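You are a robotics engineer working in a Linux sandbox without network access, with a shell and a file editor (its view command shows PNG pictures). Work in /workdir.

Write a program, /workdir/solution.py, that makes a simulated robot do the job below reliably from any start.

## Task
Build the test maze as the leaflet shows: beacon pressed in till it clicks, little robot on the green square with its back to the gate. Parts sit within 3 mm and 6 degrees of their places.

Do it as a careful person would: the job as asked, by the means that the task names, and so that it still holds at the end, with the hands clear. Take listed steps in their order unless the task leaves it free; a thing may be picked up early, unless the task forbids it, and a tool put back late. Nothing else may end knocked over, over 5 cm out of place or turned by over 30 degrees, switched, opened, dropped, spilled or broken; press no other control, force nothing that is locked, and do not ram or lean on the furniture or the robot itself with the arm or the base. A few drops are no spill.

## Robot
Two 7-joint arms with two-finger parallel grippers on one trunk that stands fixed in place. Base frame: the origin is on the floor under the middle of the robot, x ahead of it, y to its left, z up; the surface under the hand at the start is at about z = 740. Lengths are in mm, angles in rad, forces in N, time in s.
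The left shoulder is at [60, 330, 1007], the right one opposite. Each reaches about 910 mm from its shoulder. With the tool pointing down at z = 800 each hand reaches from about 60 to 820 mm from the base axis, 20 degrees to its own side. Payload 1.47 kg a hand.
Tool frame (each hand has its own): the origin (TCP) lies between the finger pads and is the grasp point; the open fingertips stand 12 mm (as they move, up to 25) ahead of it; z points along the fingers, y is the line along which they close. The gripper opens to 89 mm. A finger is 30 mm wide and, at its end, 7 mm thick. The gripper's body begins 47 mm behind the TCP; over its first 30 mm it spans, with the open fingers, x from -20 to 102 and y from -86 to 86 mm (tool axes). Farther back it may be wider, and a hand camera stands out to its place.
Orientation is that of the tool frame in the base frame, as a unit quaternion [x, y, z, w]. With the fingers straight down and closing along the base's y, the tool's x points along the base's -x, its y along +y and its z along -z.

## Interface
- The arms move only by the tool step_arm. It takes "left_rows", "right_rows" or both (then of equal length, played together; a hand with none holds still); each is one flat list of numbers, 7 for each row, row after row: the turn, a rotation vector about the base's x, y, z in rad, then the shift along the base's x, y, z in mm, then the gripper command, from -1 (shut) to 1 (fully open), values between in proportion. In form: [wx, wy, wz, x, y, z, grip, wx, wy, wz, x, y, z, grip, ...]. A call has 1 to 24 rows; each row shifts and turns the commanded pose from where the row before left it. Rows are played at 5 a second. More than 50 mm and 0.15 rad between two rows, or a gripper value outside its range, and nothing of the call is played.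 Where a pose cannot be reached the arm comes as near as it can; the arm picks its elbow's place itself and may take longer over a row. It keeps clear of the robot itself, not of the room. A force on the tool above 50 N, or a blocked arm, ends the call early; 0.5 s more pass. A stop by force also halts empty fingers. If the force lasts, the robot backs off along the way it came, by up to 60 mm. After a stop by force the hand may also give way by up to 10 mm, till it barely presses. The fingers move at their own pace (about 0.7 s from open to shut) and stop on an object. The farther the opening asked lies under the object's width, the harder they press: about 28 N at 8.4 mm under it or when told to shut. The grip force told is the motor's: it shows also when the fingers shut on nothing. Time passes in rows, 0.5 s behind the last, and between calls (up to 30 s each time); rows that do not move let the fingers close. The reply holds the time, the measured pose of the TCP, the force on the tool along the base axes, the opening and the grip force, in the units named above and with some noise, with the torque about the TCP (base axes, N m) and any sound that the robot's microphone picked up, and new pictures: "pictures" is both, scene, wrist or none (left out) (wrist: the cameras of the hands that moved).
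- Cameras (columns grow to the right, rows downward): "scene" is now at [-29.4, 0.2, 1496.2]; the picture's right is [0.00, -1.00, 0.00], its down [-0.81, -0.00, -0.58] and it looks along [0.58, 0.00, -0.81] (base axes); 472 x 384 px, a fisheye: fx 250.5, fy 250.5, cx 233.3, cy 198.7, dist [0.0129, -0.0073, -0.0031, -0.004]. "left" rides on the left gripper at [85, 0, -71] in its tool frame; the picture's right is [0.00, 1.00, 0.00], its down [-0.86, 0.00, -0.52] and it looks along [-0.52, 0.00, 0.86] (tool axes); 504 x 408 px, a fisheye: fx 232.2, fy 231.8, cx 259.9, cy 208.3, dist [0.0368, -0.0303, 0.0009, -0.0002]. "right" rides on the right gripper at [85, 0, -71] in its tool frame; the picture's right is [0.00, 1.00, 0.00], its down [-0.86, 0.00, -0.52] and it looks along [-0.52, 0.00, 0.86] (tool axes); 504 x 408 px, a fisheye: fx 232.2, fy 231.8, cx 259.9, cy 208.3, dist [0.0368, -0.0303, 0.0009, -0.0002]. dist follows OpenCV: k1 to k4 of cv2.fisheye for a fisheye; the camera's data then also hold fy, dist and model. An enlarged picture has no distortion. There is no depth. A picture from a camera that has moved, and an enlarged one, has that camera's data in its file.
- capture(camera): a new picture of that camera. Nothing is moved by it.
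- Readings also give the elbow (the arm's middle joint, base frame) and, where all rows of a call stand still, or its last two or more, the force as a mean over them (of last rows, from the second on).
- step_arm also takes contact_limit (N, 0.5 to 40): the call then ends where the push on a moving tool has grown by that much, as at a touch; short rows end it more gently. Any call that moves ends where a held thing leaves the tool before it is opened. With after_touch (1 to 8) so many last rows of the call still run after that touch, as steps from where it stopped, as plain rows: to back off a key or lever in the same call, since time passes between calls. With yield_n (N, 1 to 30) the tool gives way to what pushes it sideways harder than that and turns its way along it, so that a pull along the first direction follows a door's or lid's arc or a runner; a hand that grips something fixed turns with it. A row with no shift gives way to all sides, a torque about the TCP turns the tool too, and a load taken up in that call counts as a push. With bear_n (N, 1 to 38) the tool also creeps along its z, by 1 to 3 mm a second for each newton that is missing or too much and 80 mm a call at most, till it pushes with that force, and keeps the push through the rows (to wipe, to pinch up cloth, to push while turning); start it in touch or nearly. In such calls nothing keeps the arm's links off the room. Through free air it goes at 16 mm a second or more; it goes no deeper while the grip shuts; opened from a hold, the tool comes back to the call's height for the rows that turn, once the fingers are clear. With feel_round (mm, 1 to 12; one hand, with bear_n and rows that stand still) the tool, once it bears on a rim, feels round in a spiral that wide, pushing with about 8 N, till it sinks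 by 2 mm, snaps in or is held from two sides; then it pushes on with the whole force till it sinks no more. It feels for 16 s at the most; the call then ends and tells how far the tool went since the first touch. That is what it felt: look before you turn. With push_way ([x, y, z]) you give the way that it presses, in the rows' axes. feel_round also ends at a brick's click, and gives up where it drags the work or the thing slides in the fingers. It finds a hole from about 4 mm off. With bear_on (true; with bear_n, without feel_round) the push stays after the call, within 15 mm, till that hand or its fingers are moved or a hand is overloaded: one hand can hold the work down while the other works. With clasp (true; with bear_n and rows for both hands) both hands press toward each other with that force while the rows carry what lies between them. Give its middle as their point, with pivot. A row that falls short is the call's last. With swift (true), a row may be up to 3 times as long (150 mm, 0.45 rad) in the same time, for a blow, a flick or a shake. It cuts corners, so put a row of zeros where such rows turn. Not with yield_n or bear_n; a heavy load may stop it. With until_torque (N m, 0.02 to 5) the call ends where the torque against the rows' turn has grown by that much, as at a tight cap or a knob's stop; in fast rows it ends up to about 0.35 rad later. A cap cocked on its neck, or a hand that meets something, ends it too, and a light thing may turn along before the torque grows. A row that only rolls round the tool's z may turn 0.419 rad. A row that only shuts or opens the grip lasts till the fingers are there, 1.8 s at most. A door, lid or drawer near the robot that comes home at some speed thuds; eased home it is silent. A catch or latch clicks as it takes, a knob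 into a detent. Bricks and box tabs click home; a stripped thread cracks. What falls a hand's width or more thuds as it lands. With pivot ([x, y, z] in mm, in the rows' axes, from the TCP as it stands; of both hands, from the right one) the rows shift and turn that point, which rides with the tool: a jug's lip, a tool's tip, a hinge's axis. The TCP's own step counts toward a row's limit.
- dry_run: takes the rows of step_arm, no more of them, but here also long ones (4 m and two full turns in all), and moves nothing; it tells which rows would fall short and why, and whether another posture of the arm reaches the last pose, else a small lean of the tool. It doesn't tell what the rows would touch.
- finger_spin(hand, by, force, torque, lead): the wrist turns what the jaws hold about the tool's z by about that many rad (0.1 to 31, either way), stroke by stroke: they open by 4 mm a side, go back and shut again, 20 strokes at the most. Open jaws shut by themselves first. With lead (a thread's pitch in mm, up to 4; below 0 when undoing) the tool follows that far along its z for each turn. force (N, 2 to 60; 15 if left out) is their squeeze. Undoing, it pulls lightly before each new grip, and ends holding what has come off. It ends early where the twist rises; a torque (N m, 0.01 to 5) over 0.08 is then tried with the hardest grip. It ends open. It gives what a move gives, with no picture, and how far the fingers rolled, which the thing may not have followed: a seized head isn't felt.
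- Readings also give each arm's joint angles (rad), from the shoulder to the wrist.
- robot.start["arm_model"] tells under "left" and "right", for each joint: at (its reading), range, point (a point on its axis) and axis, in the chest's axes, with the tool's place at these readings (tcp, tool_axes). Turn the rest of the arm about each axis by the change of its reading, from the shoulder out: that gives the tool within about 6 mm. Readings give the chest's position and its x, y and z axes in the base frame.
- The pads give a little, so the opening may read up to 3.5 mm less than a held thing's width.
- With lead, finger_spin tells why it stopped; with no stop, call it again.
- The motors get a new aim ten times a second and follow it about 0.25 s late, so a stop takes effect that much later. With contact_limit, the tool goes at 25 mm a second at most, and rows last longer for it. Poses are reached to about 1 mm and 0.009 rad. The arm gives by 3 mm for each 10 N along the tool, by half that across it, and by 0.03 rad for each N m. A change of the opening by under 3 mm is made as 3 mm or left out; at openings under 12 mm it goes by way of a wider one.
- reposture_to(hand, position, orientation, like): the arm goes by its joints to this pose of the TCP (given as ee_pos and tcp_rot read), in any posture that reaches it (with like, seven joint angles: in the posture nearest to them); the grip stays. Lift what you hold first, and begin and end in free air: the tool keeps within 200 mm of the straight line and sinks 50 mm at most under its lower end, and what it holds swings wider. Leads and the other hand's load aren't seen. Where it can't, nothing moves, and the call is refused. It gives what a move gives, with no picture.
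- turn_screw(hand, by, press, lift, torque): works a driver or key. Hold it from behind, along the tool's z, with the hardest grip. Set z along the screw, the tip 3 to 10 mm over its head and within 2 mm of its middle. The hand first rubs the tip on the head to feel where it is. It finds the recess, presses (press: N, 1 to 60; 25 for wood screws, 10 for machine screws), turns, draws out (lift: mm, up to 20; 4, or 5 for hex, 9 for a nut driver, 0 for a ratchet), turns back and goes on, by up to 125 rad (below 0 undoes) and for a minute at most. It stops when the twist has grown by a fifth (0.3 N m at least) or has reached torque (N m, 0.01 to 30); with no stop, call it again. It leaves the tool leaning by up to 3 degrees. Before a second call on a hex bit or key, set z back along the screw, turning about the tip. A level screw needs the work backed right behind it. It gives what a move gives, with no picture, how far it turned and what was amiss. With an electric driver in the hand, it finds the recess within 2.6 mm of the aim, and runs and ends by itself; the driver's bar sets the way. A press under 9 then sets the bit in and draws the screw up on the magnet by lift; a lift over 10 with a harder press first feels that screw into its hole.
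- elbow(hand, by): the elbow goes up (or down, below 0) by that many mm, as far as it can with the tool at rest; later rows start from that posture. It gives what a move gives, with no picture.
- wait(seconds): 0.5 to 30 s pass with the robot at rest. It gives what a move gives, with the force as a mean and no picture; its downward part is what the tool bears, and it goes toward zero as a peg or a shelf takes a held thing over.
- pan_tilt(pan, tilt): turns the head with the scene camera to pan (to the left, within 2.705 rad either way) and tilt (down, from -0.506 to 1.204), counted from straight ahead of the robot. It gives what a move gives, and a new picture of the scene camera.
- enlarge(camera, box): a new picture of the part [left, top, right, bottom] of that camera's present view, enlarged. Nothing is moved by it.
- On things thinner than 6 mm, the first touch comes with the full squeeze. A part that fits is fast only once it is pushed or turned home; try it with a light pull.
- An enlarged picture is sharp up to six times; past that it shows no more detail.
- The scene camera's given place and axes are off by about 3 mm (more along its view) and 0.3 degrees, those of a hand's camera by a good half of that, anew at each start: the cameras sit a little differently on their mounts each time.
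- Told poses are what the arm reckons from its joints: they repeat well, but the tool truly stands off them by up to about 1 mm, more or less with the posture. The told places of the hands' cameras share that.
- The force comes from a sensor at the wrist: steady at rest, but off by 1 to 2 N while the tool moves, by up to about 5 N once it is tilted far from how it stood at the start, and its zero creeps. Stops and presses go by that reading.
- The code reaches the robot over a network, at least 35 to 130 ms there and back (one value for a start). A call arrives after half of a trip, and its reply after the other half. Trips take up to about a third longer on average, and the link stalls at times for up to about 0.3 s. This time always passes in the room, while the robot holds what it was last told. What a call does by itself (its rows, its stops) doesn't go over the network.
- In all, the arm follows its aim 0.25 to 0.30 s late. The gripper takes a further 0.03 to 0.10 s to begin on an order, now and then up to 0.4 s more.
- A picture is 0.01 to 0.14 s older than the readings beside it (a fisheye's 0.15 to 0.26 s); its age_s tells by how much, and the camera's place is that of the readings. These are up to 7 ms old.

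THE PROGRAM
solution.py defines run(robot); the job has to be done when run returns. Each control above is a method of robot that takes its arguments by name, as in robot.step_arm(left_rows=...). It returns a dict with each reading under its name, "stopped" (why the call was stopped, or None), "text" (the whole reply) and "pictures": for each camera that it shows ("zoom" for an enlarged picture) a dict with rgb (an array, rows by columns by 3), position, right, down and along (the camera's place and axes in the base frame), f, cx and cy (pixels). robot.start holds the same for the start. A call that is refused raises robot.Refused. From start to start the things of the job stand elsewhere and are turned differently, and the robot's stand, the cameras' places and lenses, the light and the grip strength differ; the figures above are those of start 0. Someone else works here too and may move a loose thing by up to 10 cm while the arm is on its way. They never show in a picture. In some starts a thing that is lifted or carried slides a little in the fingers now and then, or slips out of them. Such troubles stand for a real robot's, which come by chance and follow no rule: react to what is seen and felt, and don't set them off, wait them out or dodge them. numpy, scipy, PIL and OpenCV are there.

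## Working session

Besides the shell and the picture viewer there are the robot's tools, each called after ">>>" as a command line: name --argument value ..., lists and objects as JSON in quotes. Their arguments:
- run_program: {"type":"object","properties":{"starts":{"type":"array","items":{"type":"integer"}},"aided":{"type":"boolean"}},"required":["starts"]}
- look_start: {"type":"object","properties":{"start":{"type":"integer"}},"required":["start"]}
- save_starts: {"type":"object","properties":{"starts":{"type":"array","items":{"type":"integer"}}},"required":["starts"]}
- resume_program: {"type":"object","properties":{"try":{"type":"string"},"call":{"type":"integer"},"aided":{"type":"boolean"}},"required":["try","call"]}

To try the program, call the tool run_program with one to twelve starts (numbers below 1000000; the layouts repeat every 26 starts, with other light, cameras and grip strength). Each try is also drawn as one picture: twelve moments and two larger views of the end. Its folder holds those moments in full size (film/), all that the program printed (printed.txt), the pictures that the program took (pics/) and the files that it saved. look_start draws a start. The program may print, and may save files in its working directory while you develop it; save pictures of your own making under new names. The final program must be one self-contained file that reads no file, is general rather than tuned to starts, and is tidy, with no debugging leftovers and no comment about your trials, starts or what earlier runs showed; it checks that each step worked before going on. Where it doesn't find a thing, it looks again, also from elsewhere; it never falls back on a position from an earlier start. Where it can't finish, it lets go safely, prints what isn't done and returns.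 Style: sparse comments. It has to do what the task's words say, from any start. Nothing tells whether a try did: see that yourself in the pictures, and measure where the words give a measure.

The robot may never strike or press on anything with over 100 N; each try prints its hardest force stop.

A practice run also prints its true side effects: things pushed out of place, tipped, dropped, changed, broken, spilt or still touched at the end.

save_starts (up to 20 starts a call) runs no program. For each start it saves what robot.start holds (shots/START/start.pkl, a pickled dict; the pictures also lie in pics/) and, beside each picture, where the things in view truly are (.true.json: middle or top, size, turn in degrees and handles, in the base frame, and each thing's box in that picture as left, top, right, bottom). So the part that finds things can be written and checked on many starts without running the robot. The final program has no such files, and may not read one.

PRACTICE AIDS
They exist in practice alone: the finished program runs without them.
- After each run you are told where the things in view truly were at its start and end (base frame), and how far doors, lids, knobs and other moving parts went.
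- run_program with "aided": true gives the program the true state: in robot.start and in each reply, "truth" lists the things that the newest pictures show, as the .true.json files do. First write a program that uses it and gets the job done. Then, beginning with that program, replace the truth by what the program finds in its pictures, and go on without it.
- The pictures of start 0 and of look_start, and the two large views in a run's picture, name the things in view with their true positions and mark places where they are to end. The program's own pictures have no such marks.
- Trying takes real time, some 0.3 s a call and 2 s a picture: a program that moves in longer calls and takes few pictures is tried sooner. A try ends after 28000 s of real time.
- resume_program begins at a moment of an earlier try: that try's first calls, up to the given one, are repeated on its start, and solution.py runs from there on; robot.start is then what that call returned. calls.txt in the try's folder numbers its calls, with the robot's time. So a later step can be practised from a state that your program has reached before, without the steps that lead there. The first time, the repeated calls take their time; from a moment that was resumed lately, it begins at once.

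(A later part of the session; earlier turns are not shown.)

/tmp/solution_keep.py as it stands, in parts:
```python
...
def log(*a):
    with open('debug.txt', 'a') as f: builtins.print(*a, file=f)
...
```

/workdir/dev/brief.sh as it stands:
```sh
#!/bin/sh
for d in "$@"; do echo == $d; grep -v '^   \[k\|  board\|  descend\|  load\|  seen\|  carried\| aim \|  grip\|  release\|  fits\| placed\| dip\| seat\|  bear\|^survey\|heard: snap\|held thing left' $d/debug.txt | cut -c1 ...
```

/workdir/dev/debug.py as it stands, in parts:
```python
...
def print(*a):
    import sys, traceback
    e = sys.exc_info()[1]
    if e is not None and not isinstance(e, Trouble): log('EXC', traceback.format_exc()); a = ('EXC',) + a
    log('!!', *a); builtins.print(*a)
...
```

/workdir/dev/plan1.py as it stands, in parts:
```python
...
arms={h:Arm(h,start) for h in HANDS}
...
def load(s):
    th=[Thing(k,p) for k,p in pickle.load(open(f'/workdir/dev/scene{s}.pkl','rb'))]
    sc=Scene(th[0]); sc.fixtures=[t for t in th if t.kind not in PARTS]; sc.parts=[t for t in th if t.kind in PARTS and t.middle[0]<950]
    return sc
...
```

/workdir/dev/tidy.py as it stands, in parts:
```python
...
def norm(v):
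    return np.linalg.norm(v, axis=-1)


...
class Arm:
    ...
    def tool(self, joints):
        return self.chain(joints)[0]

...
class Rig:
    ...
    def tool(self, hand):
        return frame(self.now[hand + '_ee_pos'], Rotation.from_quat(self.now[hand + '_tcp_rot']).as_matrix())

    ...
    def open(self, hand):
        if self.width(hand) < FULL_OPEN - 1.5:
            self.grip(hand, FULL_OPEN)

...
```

```bash
cd /workdir; cat runs/056_start1000/printed.txt; grep -n -i "refus" runs/056_start1000/calls.txt | head -60; cat src/50_rig.py
```

```text
The post slipped out.
The arm refuses the way.
The arm refuses the way.
The arm refuses the way.
The arm refuses the way.
The arm refuses the way.
The arm refuses the way.
The arm refuses the way.
The arm refuses the way.
The arm refuses the way.
The arm refuses the way.
The wall slipped out.
The gate slipped out.
# ---------------------------------------------------------------- the robot

def camera_pose(picture):
    axes = np.array([picture['right'], picture['down'], picture['along']], float).T
    return frame(picture['position'], Rotation.from_matrix(axes).as_matrix())


def finger_outline(width):
    """The edges of the open fingers that the hand's camera sees against the background."""
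    tip, half = fingertip(width), width / 2 + 0.45
    extents = [(span(15), (s * half, s * (half + 7.3)), (tip - PAD_LENGTH, tip)) for s in (-1, 1)]
    shape = Shape([block(*extent, DARK) for extent in extents], extents, spacing=1.0)
    x, y, z = shape.edges[:, 0], abs(shape.edges[:, 1]) - half, shape.edges[:, 2] - tip
    inner = (y < 0.1) & (((x < -14.9) & (abs(z + 18) < 15)) | ((z > -0.1) & (abs(x) < 11)))
    shape.edges = shape.edges[inner | ((y > 7.2) & (x > 14.9) & (abs(z + 8) < 5))]
    return shape


class Rig:
    """The robot's latest readings, its cameras and its plain motions."""

    def __init__(self, robot):
        self.robot, self.now = robot, dict(robot.start)
        self.arms = {hand: Arm(hand, robot.start) for hand in HANDS}
        self.lenses = dict(robot.start['pictures'])
        self.mounts = {hand: inverse(self.tool(hand)) @ camera_pose(self.lenses[hand]) for hand in HANDS}
        self.gains = {camera: np.ones(3, np.float32) for camera in self.lenses}
        self.openings = {hand: self.width(hand) for hand in HANDS}
        self.aims = {hand: self.tool(hand) for hand in HANDS}
        self.clicked = False

    def call(self, control, **arguments):
        reply = getattr(self.robot, control)(**arguments)
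        self.now.update(reply)
        # The beacon's catch snaps as it takes and pops as it lets go.
        for sound in re.findall('snap|click|pop', str(reply.get('heard'))):
            self.clicked = sound != 'pop'
        return reply

    def tool(self, hand):
        return frame(self.now[hand + '_ee_pos'], Rotation.from_quat(self.now[hand + '_tcp_rot']).as_matrix())

    def joints(self, hand):
        return np.array(self.now[hand + '_joint angles'], float)

    def width(self, hand):
        return float(self.now[hand + '_width'])

    def force(self, hand):
        return np.array(self.now[hand + '_wrist_force'], float)

    def aim_head(self, pan, tilt):
        self.lenses['scene'] = self.call('pan_tilt', pan=pan, tilt=tilt)['pictures']['scene']

    def camera(self, name):
        return self.tool(name) @ self.mounts[name] if name in HANDS else camera_pose(self.lenses[name])

    def look(self, camera, points):
        """An enlarged picture that holds as many of the points as the camera can see."""
        lens = self.lenses[camera]
        rays = unit(apply(inverse(self.camera(camera)), points))
        middle = unit(rays.mean(0))
        aside = rays - np.outer(rays @ middle, middle)
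        rays = middle + unit(aside) * np.tan(np.minimum(np.arccos((rays @ middle).clip(-1, 1)), 0.7))[:, None]
        p = np.clip(rays[:, :2] / np.maximum(rays[:, 2:], 0.01), (-1.8, -1.1), (1.8, 1.1))
        angle = np.arctan(norm(p))
        uv = unit(p) * (angle * np.polyval([*lens['dist'][::-1], 1], angle ** 2) * lens['f'])[:, None]
        uv += (lens['cx'], lens['cy'])
        size = np.array(lens['rgb'].shape[1::-1])
        low = np.clip(uv.min(0) - 3, 0, size - 40)
        high = np.clip(uv.max(0) + 3, low + 40, size)
        picture = self.call('enlarge', camera=camera, box=[int(v) for v in (*low, *high)])['pictures']['zoom']
        view = View(picture['rgb'] * (self.gains[camera] / np.float32(255)),
                    self.camera(camera), picture['f'], (picture['cx'], picture['cy']))
        view.hand = [Hand(self.tool(camera), self.width(camera))] if camera in HANDS else []
        return view

    def calibrate(self, hand):
        """Finds where a hand's camera truly sits, from the open fingers. Says whether they showed well."""
        tool, shape = self.tool(hand), finger_outline(self.width(hand))
        views = [self.look(hand, apply(tool, s.points + 5 * unit(s.points - s.points.mean(0)))) for s in shape.solids]
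        for view in views:
            view.image, view.hand = np.sqrt(view.image), []
        matcher = Matcher(views, tool[:3, 3], 200, 0.5).choose(shape, 200, tool)
        camera = self.camera(hand)
        tries = np.array([matcher.climb(shape, tool, (2, 2, 4, 0, 0, 0), 7, 400, camera[:3, :3]) for _ in range(3)])
        seen, share = refine(shape, tries[matcher.rate(tries)[0].argmax()], views, [], tool,
                             (2, 2, 4, 0.17, 0.17, 0.17), camera[:3, :3], camera[:3, 3], reach=1.0)
        if share > 0.75:
            self.mounts[hand] = inverse(seen) @ camera
        return share > 0.75

    def rows(self, hand, moves):
        grip = np.clip(2 * self.openings[hand] / FULL_OPEN - 1, -1, 1)
        return {hand + '_rows': np.c_[moves, np.full(len(moves), grip)].ravel().tolist()}

    def play(self, hand, moves, **options):
        """Plays rows of turn and shift, and keeps track of the commanded pose. Gives why it was stopped, if it was."""
        # Rows count in tenths of a millimetre.
        moves = np.c_[moves[:, :3], np.diff(np.cumsum(moves[:, 3:], 0).round(1), axis=0, prepend=0)]
        for some in np.split(moves, range(24, len(moves), 24)):
            stopped = self.call('step_arm', **self.rows(hand, some), **options)['stopped']
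            aim, tool = self.aims[hand], self.tool(hand)
            for move in some:
                aim = nudged(aim, np.roll(move, 3), aim[:3, 3])
            lost = stopped or 'bear_n' in options or apart(aim, tool) > (45 if 'contact_limit' in options else 4)
            self.aims[hand] = tool if lost else aim
            if lost:
                return stopped
        return None

    def rest(self, hand, rows=1, **options):
        return self.play(hand, np.zeros((rows, 6)), **options)

    def glide(self, hand, *poses, pace=40.0, **options):
        """Moves straight from pose to pose, by at most `pace` mm a row, with a short rest at each."""
        moves, turn_pace = [], np.clip(pace / 150, 0.04, 0.12)
        for start, end in zip((self.aims[hand], *poses), poses):
            move = np.hstack(difference(end, start)[::-1])
            count = int(max(1, np.ceil(norm(move[3:]) / pace), np.ceil(norm(move[:3]) / turn_pace)))
            moves += [move / count] * count + [np.zeros(6)]
        return self.play(hand, np.array(moves), **options)

    def shift(self, hand, vector, **options):
        return self.glide(hand, shifted(self.aims[hand], vector), **options)

    def ease(self, hand):
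        """Takes off what push is left after a touch."""
        if apart(self.aims[hand], self.tool(hand)) > 1.5:
            self.glide(hand, self.tool(hand), pace=4)

    def feel_for_hole(self, hand):
        """Presses down and feels round for a hole, then gives way to the push that is left."""
        free = self.force(hand)
        self.rest(hand, 2, bear_n=12, feel_round=4, push_way=[0, 0, -1])
        for _ in range(6):
            push = self.force(hand) - free
            if norm(push) < 2:
                break
            self.shift(hand, 0.45 * push, pace=3)
            log('  give way', push)
        self.aims[hand] = self.tool(hand)

    def can_trace(self, hand, poses):
        moves = np.hstack(difference(poses[1:], poses[:-1])[::-1])
        return 'every row is in reach' in self.robot.dry_run(**self.rows(hand, moves))['text']

    def trace(self, hand, poses, pace):
        """Moves a hand through poses, easing in and out."""
        poses = np.vstack([self.aims[hand][None], poses[1:]])
        shifts, twists = difference(poses[1:], poses[:-1])
        marks = np.r_[0, np.cumsum(np.maximum(norm(shifts) / pace, norm(twists) / 0.11) + 1e-6)]
        paces = np.r_[0.3, 0.7, np.ones(int(marks[-1])), 0.7, 0.3]
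        places = np.interp(np.r_[0, np.cumsum(paces)] / paces.sum() * marks[-1], marks, np.arange(len(marks)))
        legs = np.minimum(places.astype(int), len(shifts) - 1)
        shares = (places - legs)[:, None]
        poses = frame(poses[legs, :3, 3] + shares * shifts[legs], rotation(shares * twists[legs]) @ poses[legs, :3, :3])
        poses = np.vstack([poses, poses[-1:]])
        return self.play(hand, np.hstack(difference(poses[1:], poses[:-1])[::-1]))

    def grip(self, hand, opening):
        self.openings[hand] = min(opening, FULL_OPEN)
        self.rest(hand, 3)

    def open(self, hand):
        if self.width(hand) < FULL_OPEN - 1.5:
            self.grip(hand, FULL_OPEN)

    def reposture(self, hand, joints):
        pose = self.arms[hand].tool(joints)
        stopped = self.call('reposture_to', hand=hand, position=pose[:3, 3].tolist(), like=joints.tolist(),
                            orientation=Rotation.from_matrix(pose[:3, :3]).as_quat().tolist())['stopped']
        self.aims[hand] = self.tool(hand) if stopped else pose
        return stopped
```

```bash
cd /workdir; sh dev/brief.sh runs/055_start51 | tail -40; ls dev; cat dev/mk.sh; cat dev/debug*.py | head -80
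```

```text
== runs/055_start51
MOVE beacon at [651, 285, 751] 90 [('left', 72, 0, 7.0), ('left', 24, 0, 3.1)] 305.5
  by joints
MOVE beacon at [349, -21, 751] 90 [('left', 24, 0, 3.1)] 352.5
MOVE wall at [788, -100, 758] 0 [('right', 74, 0, 1.5), ('right', 10, 0, 0.5)] 735.3
!! Something is in the way of the wall.
!! Something is in the way of the wall.
!! The wall slipped out.
MOVE wall at [370, 254, 758] 18 [('left', 10, 0, 1.5)] 805.2
MOVE wall at [635, -410, 744] 90 [('right', 74, 0, 6.3), ('right', 10, 0, 0.3)] 815.2
MOVE wall at [636, -411, 745] 90 [('right', 74, 0, 6.3), ('right', 10, 0, 0.3)] 834.9
!! The robot slipped out.
  by joints
refused
refused
refused
refused
!! The arm refuses the way.
  by joints
refused
refused
refused
refused
!! The arm refuses the way.
!! real 1067 cpu 150 calls 713 clock 1167
acc.py
ba.py
ba2.pkl
ba2.py
ba3.py
base.py
beacon.py
brief.sh
c12.py
c13.py
c14.py
calls.py
close.py
d1.py
d2.py
debug.py
detect.py
drift.py
e1.py
e2.py
e3.py
ed.py
endcheck.py
final.py
fingers.pkl
flip.py
flip2.py
hand1.py
hand2.py
held.py
leaflets.py
lib.py
mc.py
mc0.txt
mk.sh
model.py
mont.py
noway.py
o1.txt
o2.txt
pfit.py
pfit2.py
plan1.py
plan2.py
probe_room.py
robotfit.py
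robotpos.py
robotseat.py
robotstat.py
scene0.pkl
scene1.pkl
scene10.pkl
scene11.pkl
scene12.pkl
scene17.pkl
scene19.pkl
scene2.pkl
scene23.pkl
scene3.pkl
scene4.pkl
scene5.pkl
scene6.pkl
scene7.pkl
scene8.pkl
scene9.pkl
seat.py
sv0.pkl
sv1.pkl
sv10.pkl
sv11.pkl
sv12.pkl
sv2.pkl
sv3.pkl
sv4.pkl
sv5.pkl
sv6.pkl
sv7.pkl
sv8.pkl
sv9.pkl
t1.py
t1002.py
t1002b.py
t2.py
t3.py
t4.py
t5.py
t_scene.py
t_slide.py
tidy.py
tri.py
util.py
wrap.py
x1.py
y1.py
y2.py
y3.py
y4.py
y5.py
y6.py
y7.py
y8.py
z1.py
z2.py
z3.py
z4.py
z5.py
z6.py
#!/bin/sh
cd /workdir && cat src/*.py dev/debug.py $1 dev/wrap.py > solution.py && python3 -m pyflakes solution.py 2>/dev/null | head; python3 -c "import ast;ast.parse(open('/workdir/solution.py').read())"


np.set_printoptions(precision=2, suppress=True, linewidth=200)
KEPT = []
MOST_SETBACKS = 8
import builtins
def log(*a):
    with open('debug.txt', 'a') as f: builtins.print(*a, file=f)
def print(*a):
    import sys, traceback
    e = sys.exc_info()[1]
    if e is not None and not isinstance(e, Trouble): log('EXC', traceback.format_exc()); a = ('EXC',) + a
    log('!!', *a); builtins.print(*a)
_look = Rig.look
def _tagged(self, camera, points):
    view = _look(self, camera, points)
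    view.tag = (CALLS[0], camera, self.gains[camera].copy(), self.tool(camera) if camera in HANDS else None, self.width(camera) if camera in HANDS else None)
    return view
Rig.look = _tagged
CALLS = [0]
def keep(name, views, scene=None, extra=(), before=(), world=None, draw=True, **more):
    things = (scene.things() if scene else []) + list(extra)
    flat = lambda ts: [(t.kind, t.pose, t.goal) for t in ts]
    KEPT.append(dict(name=name, views=[(getattr(v, 'tag', None), v.pose, v.focal, v.centre) for v in views], extra=flat(extra), before=flat(before),
                     world=flat((world or scene).things()) if (world or scene) else None, call=CALLS[0], **more))
    if not draw: return
    for j, view in enumerate(views):
        im = np.clip(view.image ** 0.7 * 255, 0, 255).astype(np.uint8)[:, :, ::-1].copy()
        for t in things:
            e = t.shape.edges[outline(t.shape.edges, apply(inverse(t.pose), view.eye[None]))[0]]
            e = e[in_sight(t.shape, t.pose, e[:, :3], view, [o for o in things if o is not t])]
            for u, v in view.project(apply(t.pose, e[:, :3])):
                cv2.circle(im, (int(round(u * 8)), int(round(v * 8))), 6, (0, 255, 0), -1, cv2.LINE_AA, 3)
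        cv2.imwrite('k%03d_%s%s.jpg' % (len(KEPT), name, j or ''), im)
    log('   [k%03d %s c%d]' % (len(KEPT), name, CALLS[0]))
```

```bash
cd /workdir; python3 - <<'E'
import pickle,glob,numpy as np
np.set_printoptions(precision=2,suppress=True,linewidth=200)
import collections
c=collections.Counter()
for f in sorted(glob.glob('runs/*/log.pkl')):
    try: L=pickle.load(open(f,'rb'))
    except Exception as e: continue
    for i,l in enumerate(L):
        if isinstance(l[2],str):
            print(f,i,l[0],l[1].get('hand'),np.array(l[1].get('position',[])),l[2][:230])
E
grep -n "slipped" -A40 runs/055_start51/debug.txt | tail -60 | cut -c1-200
```

```text
514-  seen [-1.08  1.74  0.09] [0.03 0.02 0.04] 0.88
515-  descend False [ 0.11 -0.01 -0.54]
516-   [k167 inspect c522]
517-  seen [-0.38  1.24  0.14] [0.14 0.08 0.05] 0.91
518-  descend False [ 0.11 -0.77 -0.45]
519-  grip 74.0 [ 0.3 -0.9  0.4]
520-  carried None 0.7975400063282442 [ 0.32  0.13 -0.42  0.02  0.23 -0.11 -0.18]
521-   [k169 inspect c531]
522-  fits [(0.9, 0.75), (1.9, 0.71), (1.8, 0.71), (1.8, 0.71), (1.8, 0.71), (1.9, 0.75)]
523-  load [-1.03  0.07  1.32] [ 0.2   0.29 -0.02] 0.75
524-   [k170 load c532]
525-  descend False [-0.19 -0.01 -0.3 ]
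526-  fits [(0.2, 0.88), (30.2, 0.42), (0.2, 0.8), (0.2, 0.79), (0.3, 0.8), (41.8, -0.07)]
527-  load [ 0.05 -0.02 -0.02] [-0.02 -0.12  0.07] 0.88
528-   [k171 load c535]
529-  descend True [0.08 0.42 5.49]
530-  release 5.0 84.1
531-   [k173 inspect c541]
--
572:!! The robot slipped out.
573-   [k189 inspect c588]
574-   [k191 inspect c589]
575-  board [-0.46  0.01  0.1 ] [-0.03  0.22  0.2 ] 0.80 0.79
576- placed post [ 0.33 -0.2   0.39] 0.5 0.9 0.79 0.79 all 0.78 rival 0.45
577- placed post [-0.26 -0.17  0.36] 0.5 0.9 0.82 0.81 all 0.75 rival 0.44
578- placed post [-0.3   0.18  0.8 ] 0.9 0.2 0.79 0.79 all 0.76 rival 0.61
579- placed post [0.18 0.08 0.61] 0.6 0.4 0.77 0.76 all 0.62 rival 0.34
580- placed post [ 0.31 -0.5   0.34] 0.6 0.6 0.67 0.66 all 0.75 rival 0.33
581- placed post [-0.05  0.05  0.49] 0.5 0.9 0.82 0.81 all 0.79 rival 0.49
582- placed beacon [-0.19 -0.25  0.29] 0.5 0.3 0.82 0.82 all 0.80 rival 0.61
583- placed wall [-0.3  -0.14 -0.05] 0.5 0.5 0.91 0.91 all 0.95 rival 0.79
584- placed wall [-1.13 -0.27  1.89] 2.2 0.9 0.66 0.66 all 0.89 rival 0.73
585- placed wall [ 0.37  0.05 -0.32] 0.3 1.3 0.68 0.69 all 0.89 rival 0.44
586- placed wall [ 1.    0.33 -0.25] 0.4 2.4 0.61 0.61 all 0.90 rival 0.65
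587- placed wall [0.08 0.08 0.18] 0.3 0.7 0.71 0.77 all 0.91 rival 0.82
588- placed wall [0.19 0.58 1.7 ] 1.8 1.0 0.87 0.89 all 0.95 rival 0.91
589-   [k192 review c595]
590-MOVE robot at [838, 351, 766] 0 [('left', 30, 0, 1.0)] 984.4
591-   [k194 inspect c598]
592-  seen [ 0.55  0.81 -0.03] [0.02 0.   0.04] 0.61
593-  descend False [-0.12  0.13 -0.32]
594-   [k196 inspect c601]
595-  seen [-0.02  0.53 -0.86] [-0.01  0.03 -0.23] 0.67
596-  descend False [-0.52  0.27  1.31]
597-  grip 30.1 [-0.8  0.1  1.1]
598-  carried None 0.5386151702009332 [-0.47  0.03  0.48  0.01 -0.11 -0.03  0.08]
599-  fits [(0.5, 0.73), (0.7, 0.65), (0.6, 0.66), (0.8, 0.67), (4.8, 0.54), (0.6, 0.65)]
600-  load [-0.26 -0.01 -0.22] [-0.22 -0.04  0.04] 0.73
601-   [k197 load c612]
602-  board [ 0.27 -0.24  0.19] [-0.13 -0.01  0.11] 0.78 0.78
603-   [k198 aim c612]
604- aim [ -0.05  -0.61 -77.36] [-0.17 -0.2   0.22]
605-  descend False [-0.   -0.19 -0.21]
606-  fits [(0.3, 0.73), (0.7, 0.65), (0.6, 0.65), (0.5, 0.64), (0.9, 0.61), (0.7, 0.65)]
607-  load [-0.12  0.01 -0.11] [-0.05 -0.18  0.09] 0.73
608-   [k199 load c616]
609-  board [0.02 0.2  0.47] [-0.11 -0.05 -0.09] 0.75 0.75
610-   [k200 aim c616]
611- aim [0.12 0.38 0.1 ] [-0.3  -0.06  0.02]
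612- seat 3 [-0.25 -0.07 -0.69] [-0.3  0.   0.1]Traceback (most recent call last):
  File "<stdin>", line 9, in <module>
KeyError: 2
```

```bash
cd /workdir; grep -v enlarge runs/056_start1000/calls.txt | awk '{printf "%s %s %s; ", $1,$2,substr($4,1,4)} END{print ""}' | cut -c1-4500
```

```text
1 1.8 repo; 2 4.4 repo; 3 5.7 pan_; 12 13.1 repo; 13 15.2 step; 22 19.3 repo; 23 20.6 step; 27 22.9 repo; 28 26.2 repo; 29 28.3 step; 38 32.2 repo; 39 33.5 step; 43 60.3 repo; 44 63.2 repo; 45 64.6 step; 47 67.0 step; 48 69.3 step; 50 71.3 step; 51 72.4 step; 52 75.5 step; 53 77.2 step; 54 80.7 step; 55 80.9 dry_; 56 84.6 step; 57 85.9 step; 58 88.8 repo; 59 90.7 step; 62 97.3 repo; 63 98.6 step; 65 100.2 step; 66 102.5 step; 68 104.5 step; 69 105.6 step; 70 108.7 step; 71 110.2 step; 72 113.9 step; 73 114.2 dry_; 74 118.9 step; 77 120.7 step; 78 124.2 step; 81 126.0 step; 82 129.1 step; 83 130.7 step; 84 133.8 step; 85 135.7 step; 88 139.7 repo; 89 142.0 repo; 90 143.3 step; 92 145.7 step; 93 148.2 step; 95 150.3 step; 96 151.4 step; 97 154.1 step; 98 155.6 step; 99 159.3 step; 100 161.7 step; 101 164.0 step; 102 166.7 step; 103 170.5 repo; 104 192.1 dry_; 105 197.6 step; 108 199.9 step; 109 203.9 step; 111 207.0 step; 112 208.4 step; 113 209.9 step; 114 213.0 step; 115 214.7 step; 117 217.9 repo; 118 221.0 repo; 119 223.1 step; 126 226.4 repo; 127 227.7 step; 131 230.1 repo; 132 232.7 repo; 133 233.9 step; 140 237.2 repo; 141 238.6 step; 145 240.9 repo; 146 242.1 pan_; 155 266.8 repo; 156 268.9 step; 161 274.1 repo; 162 275.4 step; 164 277.2 step; 165 279.5 step; 167 281.6 step; 168 282.8 step; 169 285.9 step; 170 287.3 step; 171 291.1 step; 172 291.2 dry_; 173 296.0 step; 176 297.8 step; 177 301.3 step; 180 303.0 step; 181 306.0 step; 182 307.5 step; 183 310.6 step; 184 312.3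 step; 187 315.1 repo; 188 316.4 step; 190 318.9 step; 191 321.2 step; 193 323.3 step; 194 324.5 step; 195 327.4 step; 196 328.9 step; 197 332.6 step; 198 332.8 dry_; 199 338.1 step; 202 339.9 step; 203 343.4 step; 206 345.2 step; 207 348.3 step; 208 349.8 step; 209 352.9 step; 210 354.8 step; 213 358.4 repo; 214 360.5 step; 216 363.4 step; 217 365.1 step; 219 367.2 step; 220 368.3 step; 221 371.4 step; 222 372.9 step; 223 375.8 step; 224 376.0 dry_; 225 380.1 step; 228 384.1 step; 231 385.8 step; 232 388.9 step; 233 390.4 step; 234 393.5 step; 235 395.4 step; 238 400.0 repo; 239 402.2 repo; 240 405.1 repo; 241 407.4 repo; 242 409.5 step; 244 412.5 step; 245 415.0 step; 247 417.1 step; 248 418.2 step; 249 420.9 step; 250 422.4 step; 251 425.7 step; 252 426.0 dry_; 253 431.5 step; 254 435.0 step; 257 436.9 step; 258 439.9 step; 261 441.8 step; 262 444.8 step; 263 446.3 step; 264 449.4 step; 265 451.3 step; 268 454.0 repo; 269 455.3 repo; 270 456.6 step; 272 459.2 step; 273 461.5 step; 275 464.2 step; 276 465.4 step; 277 468.4 step; 278 470.2 step; 279 473.7 step; 280 473.9 dry_; 281 478.4 step; 284 480.3 step; 285 483.4 step; 288 485.3 step; 289 488.3 step; 290 489.8 step; 291 492.9 step; 292 494.6 step; 295 500.6 repo; 296 503.6 repo; 297 507.1 repo; 298 508.4 step; 300 514.3 repo; 301 515.6 step; 303 517.4 step; 304 519.9 step; 306 522.0 step; 307 523.1 step; 308 526.6 step; 309 528.3 step; 310 531.6 step; 311 535.0 repo; 312 538.1 repo; 313 539.2 step; 316 541.0 step; 317 544.3 step; 319 545.7 step; 320 549.6 step; 321 550.9 step; 322 552.4 step; 323 555.9 step; 324 557.5 step; 326 563.1 repo; 327 566.6 repo; 328 567.9 step; 330 569.6 step; 331 573.3 step; 333 575.4 step; 334 576.5 step; 335 579.0 step; 336 580.7 step; 337 584.2 step; 338 584.5 dry_; 339 589.8 step; 342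 591.7 step; 343 595.0 step; 346 596.8 step; 347 599.9 step; 348 601.0 step; 349 602.1 step; 350 603.2 step; 351 604.3 step; 352 605.4 step; 353 606.5 step; 354 608.3 step; 355 609.8 step; 356 612.7 step; 357 614.8 step; 360 620.1 repo; 361 621.4 step; 363 623.9 step; 364 626.2 step; 366 628.7 step; 367 631.4 step; 368 633.0 step; 369 637.2 step; 370 637.4 dry_; 371 642.5 step; 374 644.6 step; 375 647.3 step; 378 649.3 step; 379 654.4 step; 381 659.4 step; 382 660.9 step; 383 663.7 step; 384 665.6 step; 387 671.9 repo; 388 673.9 repo; 389 676.5 repo; 390 678.6 step; 392 680.6 step; 393 682.9 step; 395 685.3 step; 396 686.4 step; 397 689.5 step; 398 691.0 step; 399 693.8 step; 400 695.2 step; 401 697.3 repo; 402 699.4 step; 405 703.0 repo; 406 704.8 repo; 407 707.0 repo; 408 708.3 step; 413 713.6 repo; 414 715.6 repo; 415 717.4 repo; 416 718.7 step; 418 720.7 step; 419 723.1 step; 421 725.3 step; 422 726.4 step; 423 729.5 step; 424 731.0 step; 425 735.4 step; 426 735.6 dry_; 427 740.3 step; 430 742.0 step; 431 744.7 step; 434 746.5 step; 435 751.2 step; 437 756.2 step; 438 757.8 step; 439 760.5 step; 440 762.1 step; 443 767.0 repo; 444 769.5 repo; 445 772.2 repo; 446 775.1 repo
```

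```bash
cd /workdir; cat dev/wrap.py; python3 - <<'E'
import pickle,glob,numpy as np
np.set_printoptions(precision=2,suppress=True,linewidth=200)
for f in sorted(glob.glob('runs/*/log.pkl')):
    try: L=pickle.load(open(f,'rb'))
    except Exception as e: continue
    for i,l in enumerate(L):
        if isinstance(l,(tuple,list)) and len(l)>2 and isinstance(l[2],str):
            print(f[5:-8],i,l[0],l[1].get('hand'),np.array(l[1].get('position',[])),l[2][:260])
E
```

```text
_run = run
def run(robot):
    import pickle, time
    calls = []
    class Logged:
        start = robot.start
        Refused = robot.Refused
        def __getattr__(self, name):
            def f(**kw):
                CALLS[0] = len(calls)
                try:
                    r = getattr(robot, name)(**kw)
                except robot.Refused as e:
                    calls.append((name, kw, str(e))); raise
                calls.append((name, kw, slim(r)))
                for line in r['text'].split('\n'):
                    if name != 'enlarge' and 'every row' not in line and not line.startswith(('clock', 'left', 'right', 'chest', 'head')) and 'as was asked' not in line:
                        log('      >>', line[:150])
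                return r
            return f
    def slim(r):
        r = dict(r)
        r['pictures'] = {c: {k: v for k, v in p.items() if k != 'rgb'} for c, p in (r.get('pictures') or {}).items()}
        return r
    calls.append(('start', {}, slim(robot.start)))
    t = time.time(); c = time.process_time()
    try:
        _run(Logged())
    except Exception:
        import traceback; log(traceback.format_exc()); print(traceback.format_exc()[-350:])
    finally:
        pickle.dump(calls, open('log.pkl', 'wb'))
        pickle.dump(KEPT, open('kept.pkl', 'wb'))
        print('real %.0f cpu %.0f calls %d clock %.0f' % (time.time() - t, time.process_time() - c, len(calls), [l[2] for l in calls if isinstance(l[2], dict) and 'clock' in l[2]][-1]['clock']))
015_start0 350 reposture_to left [674.75 126.55 905.72] it found no way there; nothing moved
015_start0 351 reposture_to left [650.79 313.35 937.86] it found no way there; nothing moved
015_start0 352 reposture_to left [640.37 268.93 976.04] it found no way there; nothing moved
015_start0 353 reposture_to left [ 658.4   323.64 1004.56] it found no way there; nothing moved
015_start0 354 reposture_to left [579.04 132.28 942.83] it found no way there; nothing moved
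015_start0 355 reposture_to left [566.64 132.4  915.88] it found no way there; nothing moved
015_start0 356 reposture_to left [555.73 120.46 908.9 ] it found no way there; nothing moved
015_start0 357 reposture_to left [567.14 148.69 927.78] it found no way there; nothing moved
015_start0 358 reposture_to left [577.29  91.49 937.98] it found no way there; nothing moved
015_start0 359 reposture_to left [579.02  87.77 933.63] it found no way there; nothing moved
015_start0 360 reposture_to left [598.63 131.23 970.59] it found no way there; nothing moved
015_start0 361 reposture_to left [533.17  60.17 909.6 ] it found no way there; nothing moved
015_start0 362 reposture_to left [578.78 134.4  942.87] it found no way there; nothing moved
015_start0 363 reposture_to left [549.41 119.97 897.74] it found no way there; nothing moved
015_start0 364 reposture_to left [579.21 162.26 926.66] it found no way there; nothing moved
015_start0 365 reposture_to left [573.35 136.11 918.65] it found no way there; nothing moved
015_start0 366 reposture_to left [570.4  156.66 932.94] it found no way there; nothing moved
015_start0 367 reposture_to left [559.07 110.58 937.53] it found no way there; nothing moved
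015_start0 368 reposture_to left [607.65 173.77 981.63] it found no way there; nothing moved
015_start0 369 reposture_to left [544.07 124.95 938.3 ] it found no way there; nothing moved
015_start0 370 reposture_to left [578.78 134.36 942.87] it found no way there; nothing moved
015_start0 371 reposture_to left [567.69 152.07 915.38] it found no way there; nothing moved
015_start0 372 reposture_to left [574.56 102.62 960.73] it found no way there; nothing moved
015_start0 373 reposture_to left [559.73 107.31 936.32] it found no way there; nothing moved
015_start0 374 reposture_to left [ 506.88  327.37 1148.1 ] it found no way there; nothing moved
015_start0 375 reposture_to left [ 501.81  317.89 1122.98] it found no way there; nothing moved
019_start1 251 reposture_to left [700.13 125.5  868.39] it found no way there; nothing moved
031_start80 465 reposture_to right [ 694.1  -221.29 1113.11] it found no way there; nothing moved
031_start80 467 reposture_to right [ 728.26 -430.07 1293.35] it found no way there; nothing moved
031_start80 470 reposture_to right [ 502.53 -826.17 1432.55] it found no way there; nothing moved
031_start80 471 reposture_to right [ 606.6  -750.6  1402.55] it found no way there; nothing moved
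038_start133 571 reposture_to right [ 660.87 -275.29  900.23] it found no way there; nothing moved
038_start133 573 reposture_to right [ 645.73 -271.11  879.96] it found no way there; nothing moved
038_start133 575 reposture_to right [ 693.76 -348.98  946.04] it found no way there; nothing moved
038_start133 577 reposture_to right [ 692.54 -400.33  993.31] it found no way there; nothing moved
039_start165 401 reposture_to right [ 707.86 -215.93  937.85] it found no way there; nothing moved
039_start165 403 reposture_to right [ 669.85 -225.41 1012.57] it found no way there; nothing moved
039_start165 405 reposture_to right [ 731.65 -323.2  1094.15] it found no way there; nothing moved
039_start165 407 reposture_to right [ 740.65 -339.35 1154.28] it found no way there; nothing moved
041_start141 557 reposture_to right [ 230. -480. 1120.] it found no way there; nothing moved
041_start191 362 reposture_to right [ 691.96 -486.61  894.7 ] it found no way there; nothing moved
041_start191 365 reposture_to right [ 758.53 -306.    955.12] it found no way there; nothing moved
041_start191 367 reposture_to right [ 767.89 -306.02  982.19] it found no way there; nothing moved
041_start191 369 reposture_to right [ 762.64 -327.95  992.66] it found no way there; nothing moved
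041_start191 373 reposture_to right [ 704.19 -138.83  960.75] it found no way there; nothing moved
041_start191 374 reposture_to right [ 718.59 -171.66  972.21] it found no way there; nothing moved
041_start191 375 reposture_to right [ 710.   -146.72  975.94] it found no way there; nothing moved
041_start191 376 reposture_to right [ 733.74 -166.75  988.36] it found no way there; nothing moved
041_start191 377 reposture_to right [ 715.69   63.27 1152.34] it found no way there; nothing moved
041_start191 378 reposture_to right [ 724.51   51.25 1148.21] it found no way there; nothing moved
041_start191 379 reposture_to right [ 736.09   30.72 1137.42] it found no way there; nothing moved
041_start191 380 reposture_to right [ 700.47   75.24 1151.71] it found no way there; nothing moved
041_start217 365 reposture_to right [611.57 -49.82 871.45] it found no way there; nothing moved
055_start51 638 reposture_to right [547.9  202.49 971.86] it found no way there; nothing moved
055_start51 640 reposture_to right [ 537.51  219.26 1035.92] it found no way there; nothing moved
055_start51 642 reposture_to right [ 593.93  180.45 1016.59] it found no way there; nothing moved
055_start51 644 reposture_to right [ 620.1   167.02 1077.44] it found no way there; nothing moved
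055_start51 646 reposture_to right [ 719.18 -174.1  1081.29] it found no way there; nothing moved
055_start51 647 reposture_to right [ 726.3  -185.33 1053.18] it found no way there; nothing moved
055_start51 648 reposture_to right [ 694.75 -141.7  1089.13] it found no way there; nothing moved
055_start51 651 reposture_to right [ 575.28 -425.14  880.04] it found no way there; nothing moved
```

```bash
cd /workdir; cat > dev/refuse.py <<'E'
exec(open('/workdir/dev/plan1.py').read().split("if __name__")[0])
for d in sys.argv[1:]:
    L=pickle.load(open(d+'/log.pkl','rb')); last=None; print('==',d)
    idx=[i for i,l in enumerate(L) if isinstance(l[2],str)]
    for i,l in enumerate(L):
        if l[0]=='reposture_to' and idx[0]-4<i<idx[-1]+6:
            h=l[1]['hand']; q0=np.array(last[h+'_joint angles']); q1=np.array(l[1]['like']); a=arms[h]
            s=np.linspace(0,1,25)[:,None]; P=a.tool(q0+s*(q1-q0))[:,:3,3]
            off=norm(P-(P[0]+s*(P[-1]-P[0]))).max(); sink=P[[0,-1],2].min()-P[:,2].min()
            got='REFUSED' if isinstance(l[2],str) else 'err %.2f'%abs(np.array(l[2][h+'_joint angles'])-q1).max()
            print(i,h[0],q0,q1,'off %3d sink %3d'%(off,sink),P[0].round(),P[-1].round(),'w%d'%last[h+'_width'],got)
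        if isinstance(l[2],dict) and 'left_joint angles' in l[2]: last=l[2]
print(arms['right'].low,arms['right'].high)
E
OMP_NUM_THREADS=1 python3 dev/refuse.py runs/031_start80 runs/038_start133 runs/039_start165 runs/041_start191 runs/041_start217 runs/055_start51 runs/019_start1| cut -c1-220
```

```text
== runs/031_start80
465 r [-1.58  0.41  1.78  2.41  2.52 -0.46  0.15] [-1.06  0.17  1.2   1.95  1.49  0.45  0.59] off  74 sink   0 [ 429. -301.  861.] [ 694. -221. 1113.] w74 REFUSED
467 r [-1.73  0.48  1.98  2.33  2.58 -0.65  0.11] [-1.26  0.17  1.26  1.63  1.57  0.1   0.42] off  90 sink   0 [ 429. -301.  920.] [ 728. -430. 1293.] w74 REFUSED
469 r [-1.77  0.54  2.1   2.2   2.62 -0.83  0.09] [-1.32  0.3   1.07  1.82  1.44 -0.31  1.22] off  68 sink   4 [ 429. -301.  981.] [ 632. -678. 1121.] w74 err 0.07
470 r [-1.34  0.32  1.1   1.8   1.49 -0.33  1.16] [-0.87  0.07  0.04  1.44  0.25  0.21  2.35] off  48 sink   0 [ 632. -678. 1121.] [ 503. -826. 1433.] w74 REFUSED
471 r [-1.34  0.32  1.1   1.8   1.49 -0.33  1.16] [-0.72  0.21  0.01  1.17  0.51  0.6   2.01] off  54 sink   0 [ 632. -678. 1121.] [ 607. -751. 1403.] w74 REFUSED
== runs/038_start133
571 r [-0.02  0.15  0.16  2.24  2.45 -0.55  1.39] [-0.37  0.3   0.41  2.1   1.56  0.4  -0.54] off  49 sink   0 [ 466. -392.  860.] [ 661. -275.  900.] w73 REFUSED
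573 r [-0.08  0.06  0.19  2.14  2.63 -0.69  1.14] [-0.44  0.32  0.51  2.14  1.66  0.35 -0.65] off  64 sink   0 [ 465. -392.  921.] [ 646. -271.  880.] w73 REFUSED
575 r [-0.1   0.    0.18  2.01  2.74 -0.84  0.98] [-0.43  0.29  0.44  2.01  1.66  0.23 -0.74] off  68 sink   0 [ 465. -392.  981.] [ 694. -349.  946.] w73 REFUSED
577 r [-0.11 -0.02  0.16  1.86  2.8  -1.    0.87] [-0.48  0.2   0.41  2.01  1.68  0.22 -0.78] off  79 sink   0 [ 465. -393. 1040.] [ 693. -400.  993.] w73 REFUSED
== runs/039_start165
401 r [ 0.93  0.29 -1.33  2.27 -2.78 -0.93 -0.21] [ 0.7   0.42 -0.66  1.93 -1.42 -0.    0.15] off  55 sink   8 [ 338. -391.  870.] [ 708. -216.  938.] w9 REFUSED
403 r [ 1.22  0.34 -1.68  2.19 -2.77 -1.11 -0.24] [ 0.67  0.17 -0.69  2.05 -1.53 -0.15  0.24] off  64 sink  19 [ 338. -391.  930.] [ 670. -225. 1012.] w9 REFUSED
405 r [ 1.36  0.37 -1.87  2.08 -2.79 -1.28 -0.24] [ 0.76  0.25 -0.92  1.91 -1.21 -0.06  0.38] off  92 sink  18 [ 337. -390.  991.] [ 732. -323. 1094.] w9 REFUSED
407 r [ 1.39  0.37 -1.95  1.93 -2.81 -1.45 -0.23] [ 0.77  0.26 -1.02  1.78 -1.41 -0.17  0.21] off  89 sink  22 [ 338. -390. 1050.] [ 741. -339. 1154.] w9 REFUSED
409 r [ 1.36  0.35 -1.96  1.75 -2.84 -1.61 -0.2 ] [ 0.4   0.27 -1.15  1.97 -1.85 -0.99 -0.95] off  45 sink   1 [ 338. -392. 1110.] [ 565. -445. 1037.] w9 err 0.04
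410 r [ 0.37  0.26 -1.11  1.96 -1.87 -0.97 -0.94] [-0.57  0.2  -0.34  2.19 -0.85 -0.37 -1.7 ] off  54 sink   0 [ 565. -445. 1037.] [ 538. -736. 1008.] w9 err 0.04
411 r [-0.56  0.21 -0.36  2.18 -0.89 -0.38 -1.66] [ 0.02  0.34  0.06  1.97 -0.5   0.32 -1.84] off  64 sink   0 [ 538. -736. 1008.] [ 700. -282.  918.] w9 err 0.02
412 r [ 0.01  0.34  0.08  1.96 -0.51  0.33 -1.83] [ 0.61  0.47  0.45  1.74 -0.15  1.01 -1.98] off  74 sink   0 [ 700. -280.  918.] [352. 150. 870.] w9 err 0.02
== runs/041_start191
362 r [ 0.93  0.3  -1.33  2.26 -2.78 -0.93 -0.21] [ 0.49  0.55 -0.84  1.98 -1.07  0.02  0.24] off  89 sink  11 [ 338. -391.  871.] [ 692. -486.  895.] w9 REFUSED
364 r [ 1.22  0.33 -1.67  2.18 -2.78 -1.11 -0.23] [ 0.65  0.47 -1.13  1.94 -1.75 -0.3  -0.08] off  46 sink  12 [ 338. -391.  931.] [ 666. -464.  960.] w9 err 0.02
365 r [ 0.66  0.47 -1.14  1.95 -1.73 -0.3  -0.08] [ 0.56  0.5  -0.56  1.77 -0.9   0.31  0.22] off  33 sink   0 [ 666. -464.  961.] [ 758. -306.  955.] w9 REFUSED
367 r [ 0.84  0.45 -1.4   1.96 -1.89 -0.4   0.06] [ 0.63  0.51 -0.68  1.77 -1.06  0.22  0.26] off  33 sink   0 [ 636. -476.  997.] [ 768. -306.  982.] w9 REFUSED
369 r [ 1.08  0.44 -1.76  1.96 -2.05 -0.56  0.16] [ 0.72  0.51 -0.81  1.8  -1.    0.2   0.32] off  50 sink   0 [ 589. -495. 1057.] [ 762. -328.  993.] w9 REFUSED
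371 r [ 1.22  0.46 -2.05  1.91 -2.14 -0.75  0.19] [ 0.57  0.35 -1.06  1.62 -1.85 -0.92  0.14] off  31 sink  26 [ 541. -515. 1118.] [ 655. -311. 1118.] w9 err 0.03
372 r [ 0.55  0.34 -1.03  1.63 -1.86 -0.91  0.14] [-0.07  0.25 -0.06  1.34 -1.56 -1.1   0.1 ] off  35 sink   0 [ 655. -310. 1119.] [ 601. -142. 1348.] w9 err 0.01
373 r [-0.08  0.25 -0.05  1.33 -1.57 -1.1   0.1 ] [-0.64  0.59  0.9   1.91 -1.22  0.08 -1.  ] off  81 sink   0 [ 601. -143. 1348.] [ 704. -139.  961.] w9 REFUSED
374 r [-0.08  0.25 -0.05  1.33 -1.57 -1.1   0.1 ] [-0.68  0.58  0.89  1.89 -1.23  0.07 -1.03] off  77 sink   0 [ 601. -143. 1348.] [ 718. -171.  972.] w9 REFUSED
375 r [-0.08  0.25 -0.05  1.33 -1.57 -1.1   0.1 ] [-0.63  0.54  0.9   1.9  -1.18  0.14 -1.02] off  82 sink   0 [ 601. -143. 1348.] [ 710. -147.  976.] w9 REFUSED
376 r [-0.08  0.25 -0.05  1.33 -1.57 -1.1   0.1 ] [-0.64  0.6   0.86  1.83 -1.28  0.04 -0.98] off  69 sink   0 [ 601. -143. 1348.] [ 734. -167.  988.] w9 REFUSED
377 r [-0.08  0.25 -0.05  1.33 -1.57 -1.1   0.1 ] [ 0.09  0.48  0.46  1.49 -1.08  0.05 -1.26] off  60 sink   0 [ 601. -143. 1348.] [ 715.   63. 1152.] w9 REFUSED
378 r [-0.08  0.25 -0.05  1.33 -1.57 -1.1   0.1 ] [ 0.08  0.48  0.45  1.49 -1.04  0.05 -1.29] off  62 sink   0 [ 601. -143. 1348.] [ 724.   51. 1148.] w9 REFUSED
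379 r [-0.08  0.25 -0.05  1.33 -1.57 -1.1   0.1 ] [ 0.06  0.49  0.46  1.5  -1.01  0.1  -1.29] off  67 sink   0 [ 601. -143. 1348.] [ 736.   31. 1137.] w9 REFUSED
380 r [-0.08  0.25 -0.05  1.33 -1.57 -1.1   0.1 ] [ 0.09  0.46  0.48  1.52 -1.09  0.05 -1.24] off  60 sink   0 [ 601. -143. 1348.] [ 700.   75. 1152.] w9 REFUSED
== runs/041_start217
364 r [ 0.78  0.4  -1.23  2.19 -2.71 -1.04 -0.29] [ 0.53  0.62 -0.99  1.76 -1.38 -0.14 -0.05] off  66 sink   9 [ 340. -392.  872.] [ 748. -478.  979.] w10 err 0.01
365 r [ 0.52  0.62 -0.99  1.76 -1.37 -0.15 -0.06] [ 0.48  0.49  0.02  1.71 -0.12  0.79  0.57] off  91 sink   0 [ 748. -478.  980.] [611. -50. 871.] w10 REFUSED
366 r [ 0.52  0.62 -0.99  1.76 -1.37 -0.15 -0.06] [ 0.52  0.53 -0.53  1.77 -0.71  0.33  0.28] off  21 sink   0 [ 748. -478.  980.] [ 755. -321.  935.] w10 err 0.01
367 r [ 0.51  0.52 -0.52  1.77 -0.72  0.34  0.27] [ 0.48  0.49  0.02  1.71 -0.12  0.79  0.57] off  26 sink   0 [ 755. -320.  935.] [611. -50. 871.] w10 err 0.01
== runs/055_start51
638 r [-0.48  0.46  1.54  2.25  2.57 -0.96 -0.2 ] [ 0.17  0.62  0.8   1.71  1.26  0.12 -0.44] off  75 sink   4 [ 282. -112.  880.] [548. 203. 972.] w10 REFUSED
640 r [-0.64  0.44  1.73  2.15  2.65 -1.11 -0.27] [ 0.14  0.57  0.91  1.68  1.31  0.03 -0.45] off  83 sink   6 [ 281. -113.  940.] [ 537.  219. 1036.] w10 REFUSED
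642 r [-0.71  0.46  1.86  2.03  2.69 -1.28 -0.29] [ 0.06  0.67  0.97  1.64  1.3  -0.06 -0.45] off  78 sink  15 [ 281. -112. 1000.] [ 594.  181. 1017.] w10 REFUSED
644 r [-0.72  0.45  1.92  1.87  2.72 -1.45 -0.32] [ 0.03  0.63  1.    1.58  1.31 -0.09 -0.43] off  86 sink  21 [ 282. -113. 1060.] [ 620.  167. 1077.] w10 REFUSED
646 r [-0.66  0.43  1.92  1.68  2.74 -1.61 -0.34] [-0.37  0.35  0.9   1.82  1.39 -0.35 -0.04] off  67 sink  17 [ 281. -113. 1120.] [ 719. -174. 1081.] w10 REFUSED
647 r [-0.66  0.43  1.92  1.68  2.74 -1.61 -0.34] [-0.34  0.39  0.84  1.81  1.39 -0.32 -0.01] off  67 sink   0 [ 281. -113. 1120.] [ 726. -185. 1053.] w10 REFUSED
648 r [-0.66  0.43  1.92  1.68  2.74 -1.61 -0.34] [-0.38  0.3   0.97  1.87  1.39 -0.37 -0.02] off  66 sink  22 [ 281. -113. 1120.] [ 695. -141. 1089.] w10 REFUSED
649 r [-0.66  0.43  1.92  1.68  2.74 -1.61 -0.34] [-0.52  0.39  1.41  1.72  2.09 -0.98 -0.21] off  23 sink   1 [ 281. -113. 1120.] [ 559. -134. 1071.] w10 err 0.01
650 r [-0.51  0.39  1.4   1.72  2.09 -0.98 -0.21] [-0.37  0.36  0.9   1.76  1.44 -0.35 -0.08] off  19 sink   0 [ 559. -135. 1070.] [ 729. -184. 1101.] w10 err 0.04
651 r [-0.34  0.34  0.85  1.77  1.42 -0.33 -0.05] [-0.07  0.27 -0.12  1.96  0.04  0.91  0.25] off 108 sink   0 [ 729. -183. 1102.] [ 575. -425.  880.] w10 REFUSED
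== runs/019_start1
251 l [ 0.1   0.47  0.2   1.91 -1.41  0.26 -1.59] [ 0.33  0.81 -0.03  1.14  0.02  1.19 -0.22] off  87 sink   1 [679. 125. 869.] [700. 126. 868.] w88 REFUSED
253 l [ 0.03  0.36  0.3   1.94 -1.14  0.31 -1.86] [ 0.18  0.56  0.16  1.56 -0.55  0.71 -1.04] off  17 sink   0 [679. 125. 928.] [730. 159. 919.] w88 err 0.02
254 l [ 0.17  0.56  0.18  1.56 -0.57  0.71 -1.02] [ 0.33  0.81 -0.03  1.14  0.02  1.19 -0.22] off  19 sink   0 [731. 160. 918.] [700. 126. 868.] w88 err 0.01
[-3.05 -2.02 -3.05 -0.05 -3.05 -1.66 -3.05] [3.05 2.06 3.05 3.16 3.05 3.11 3.05]
```

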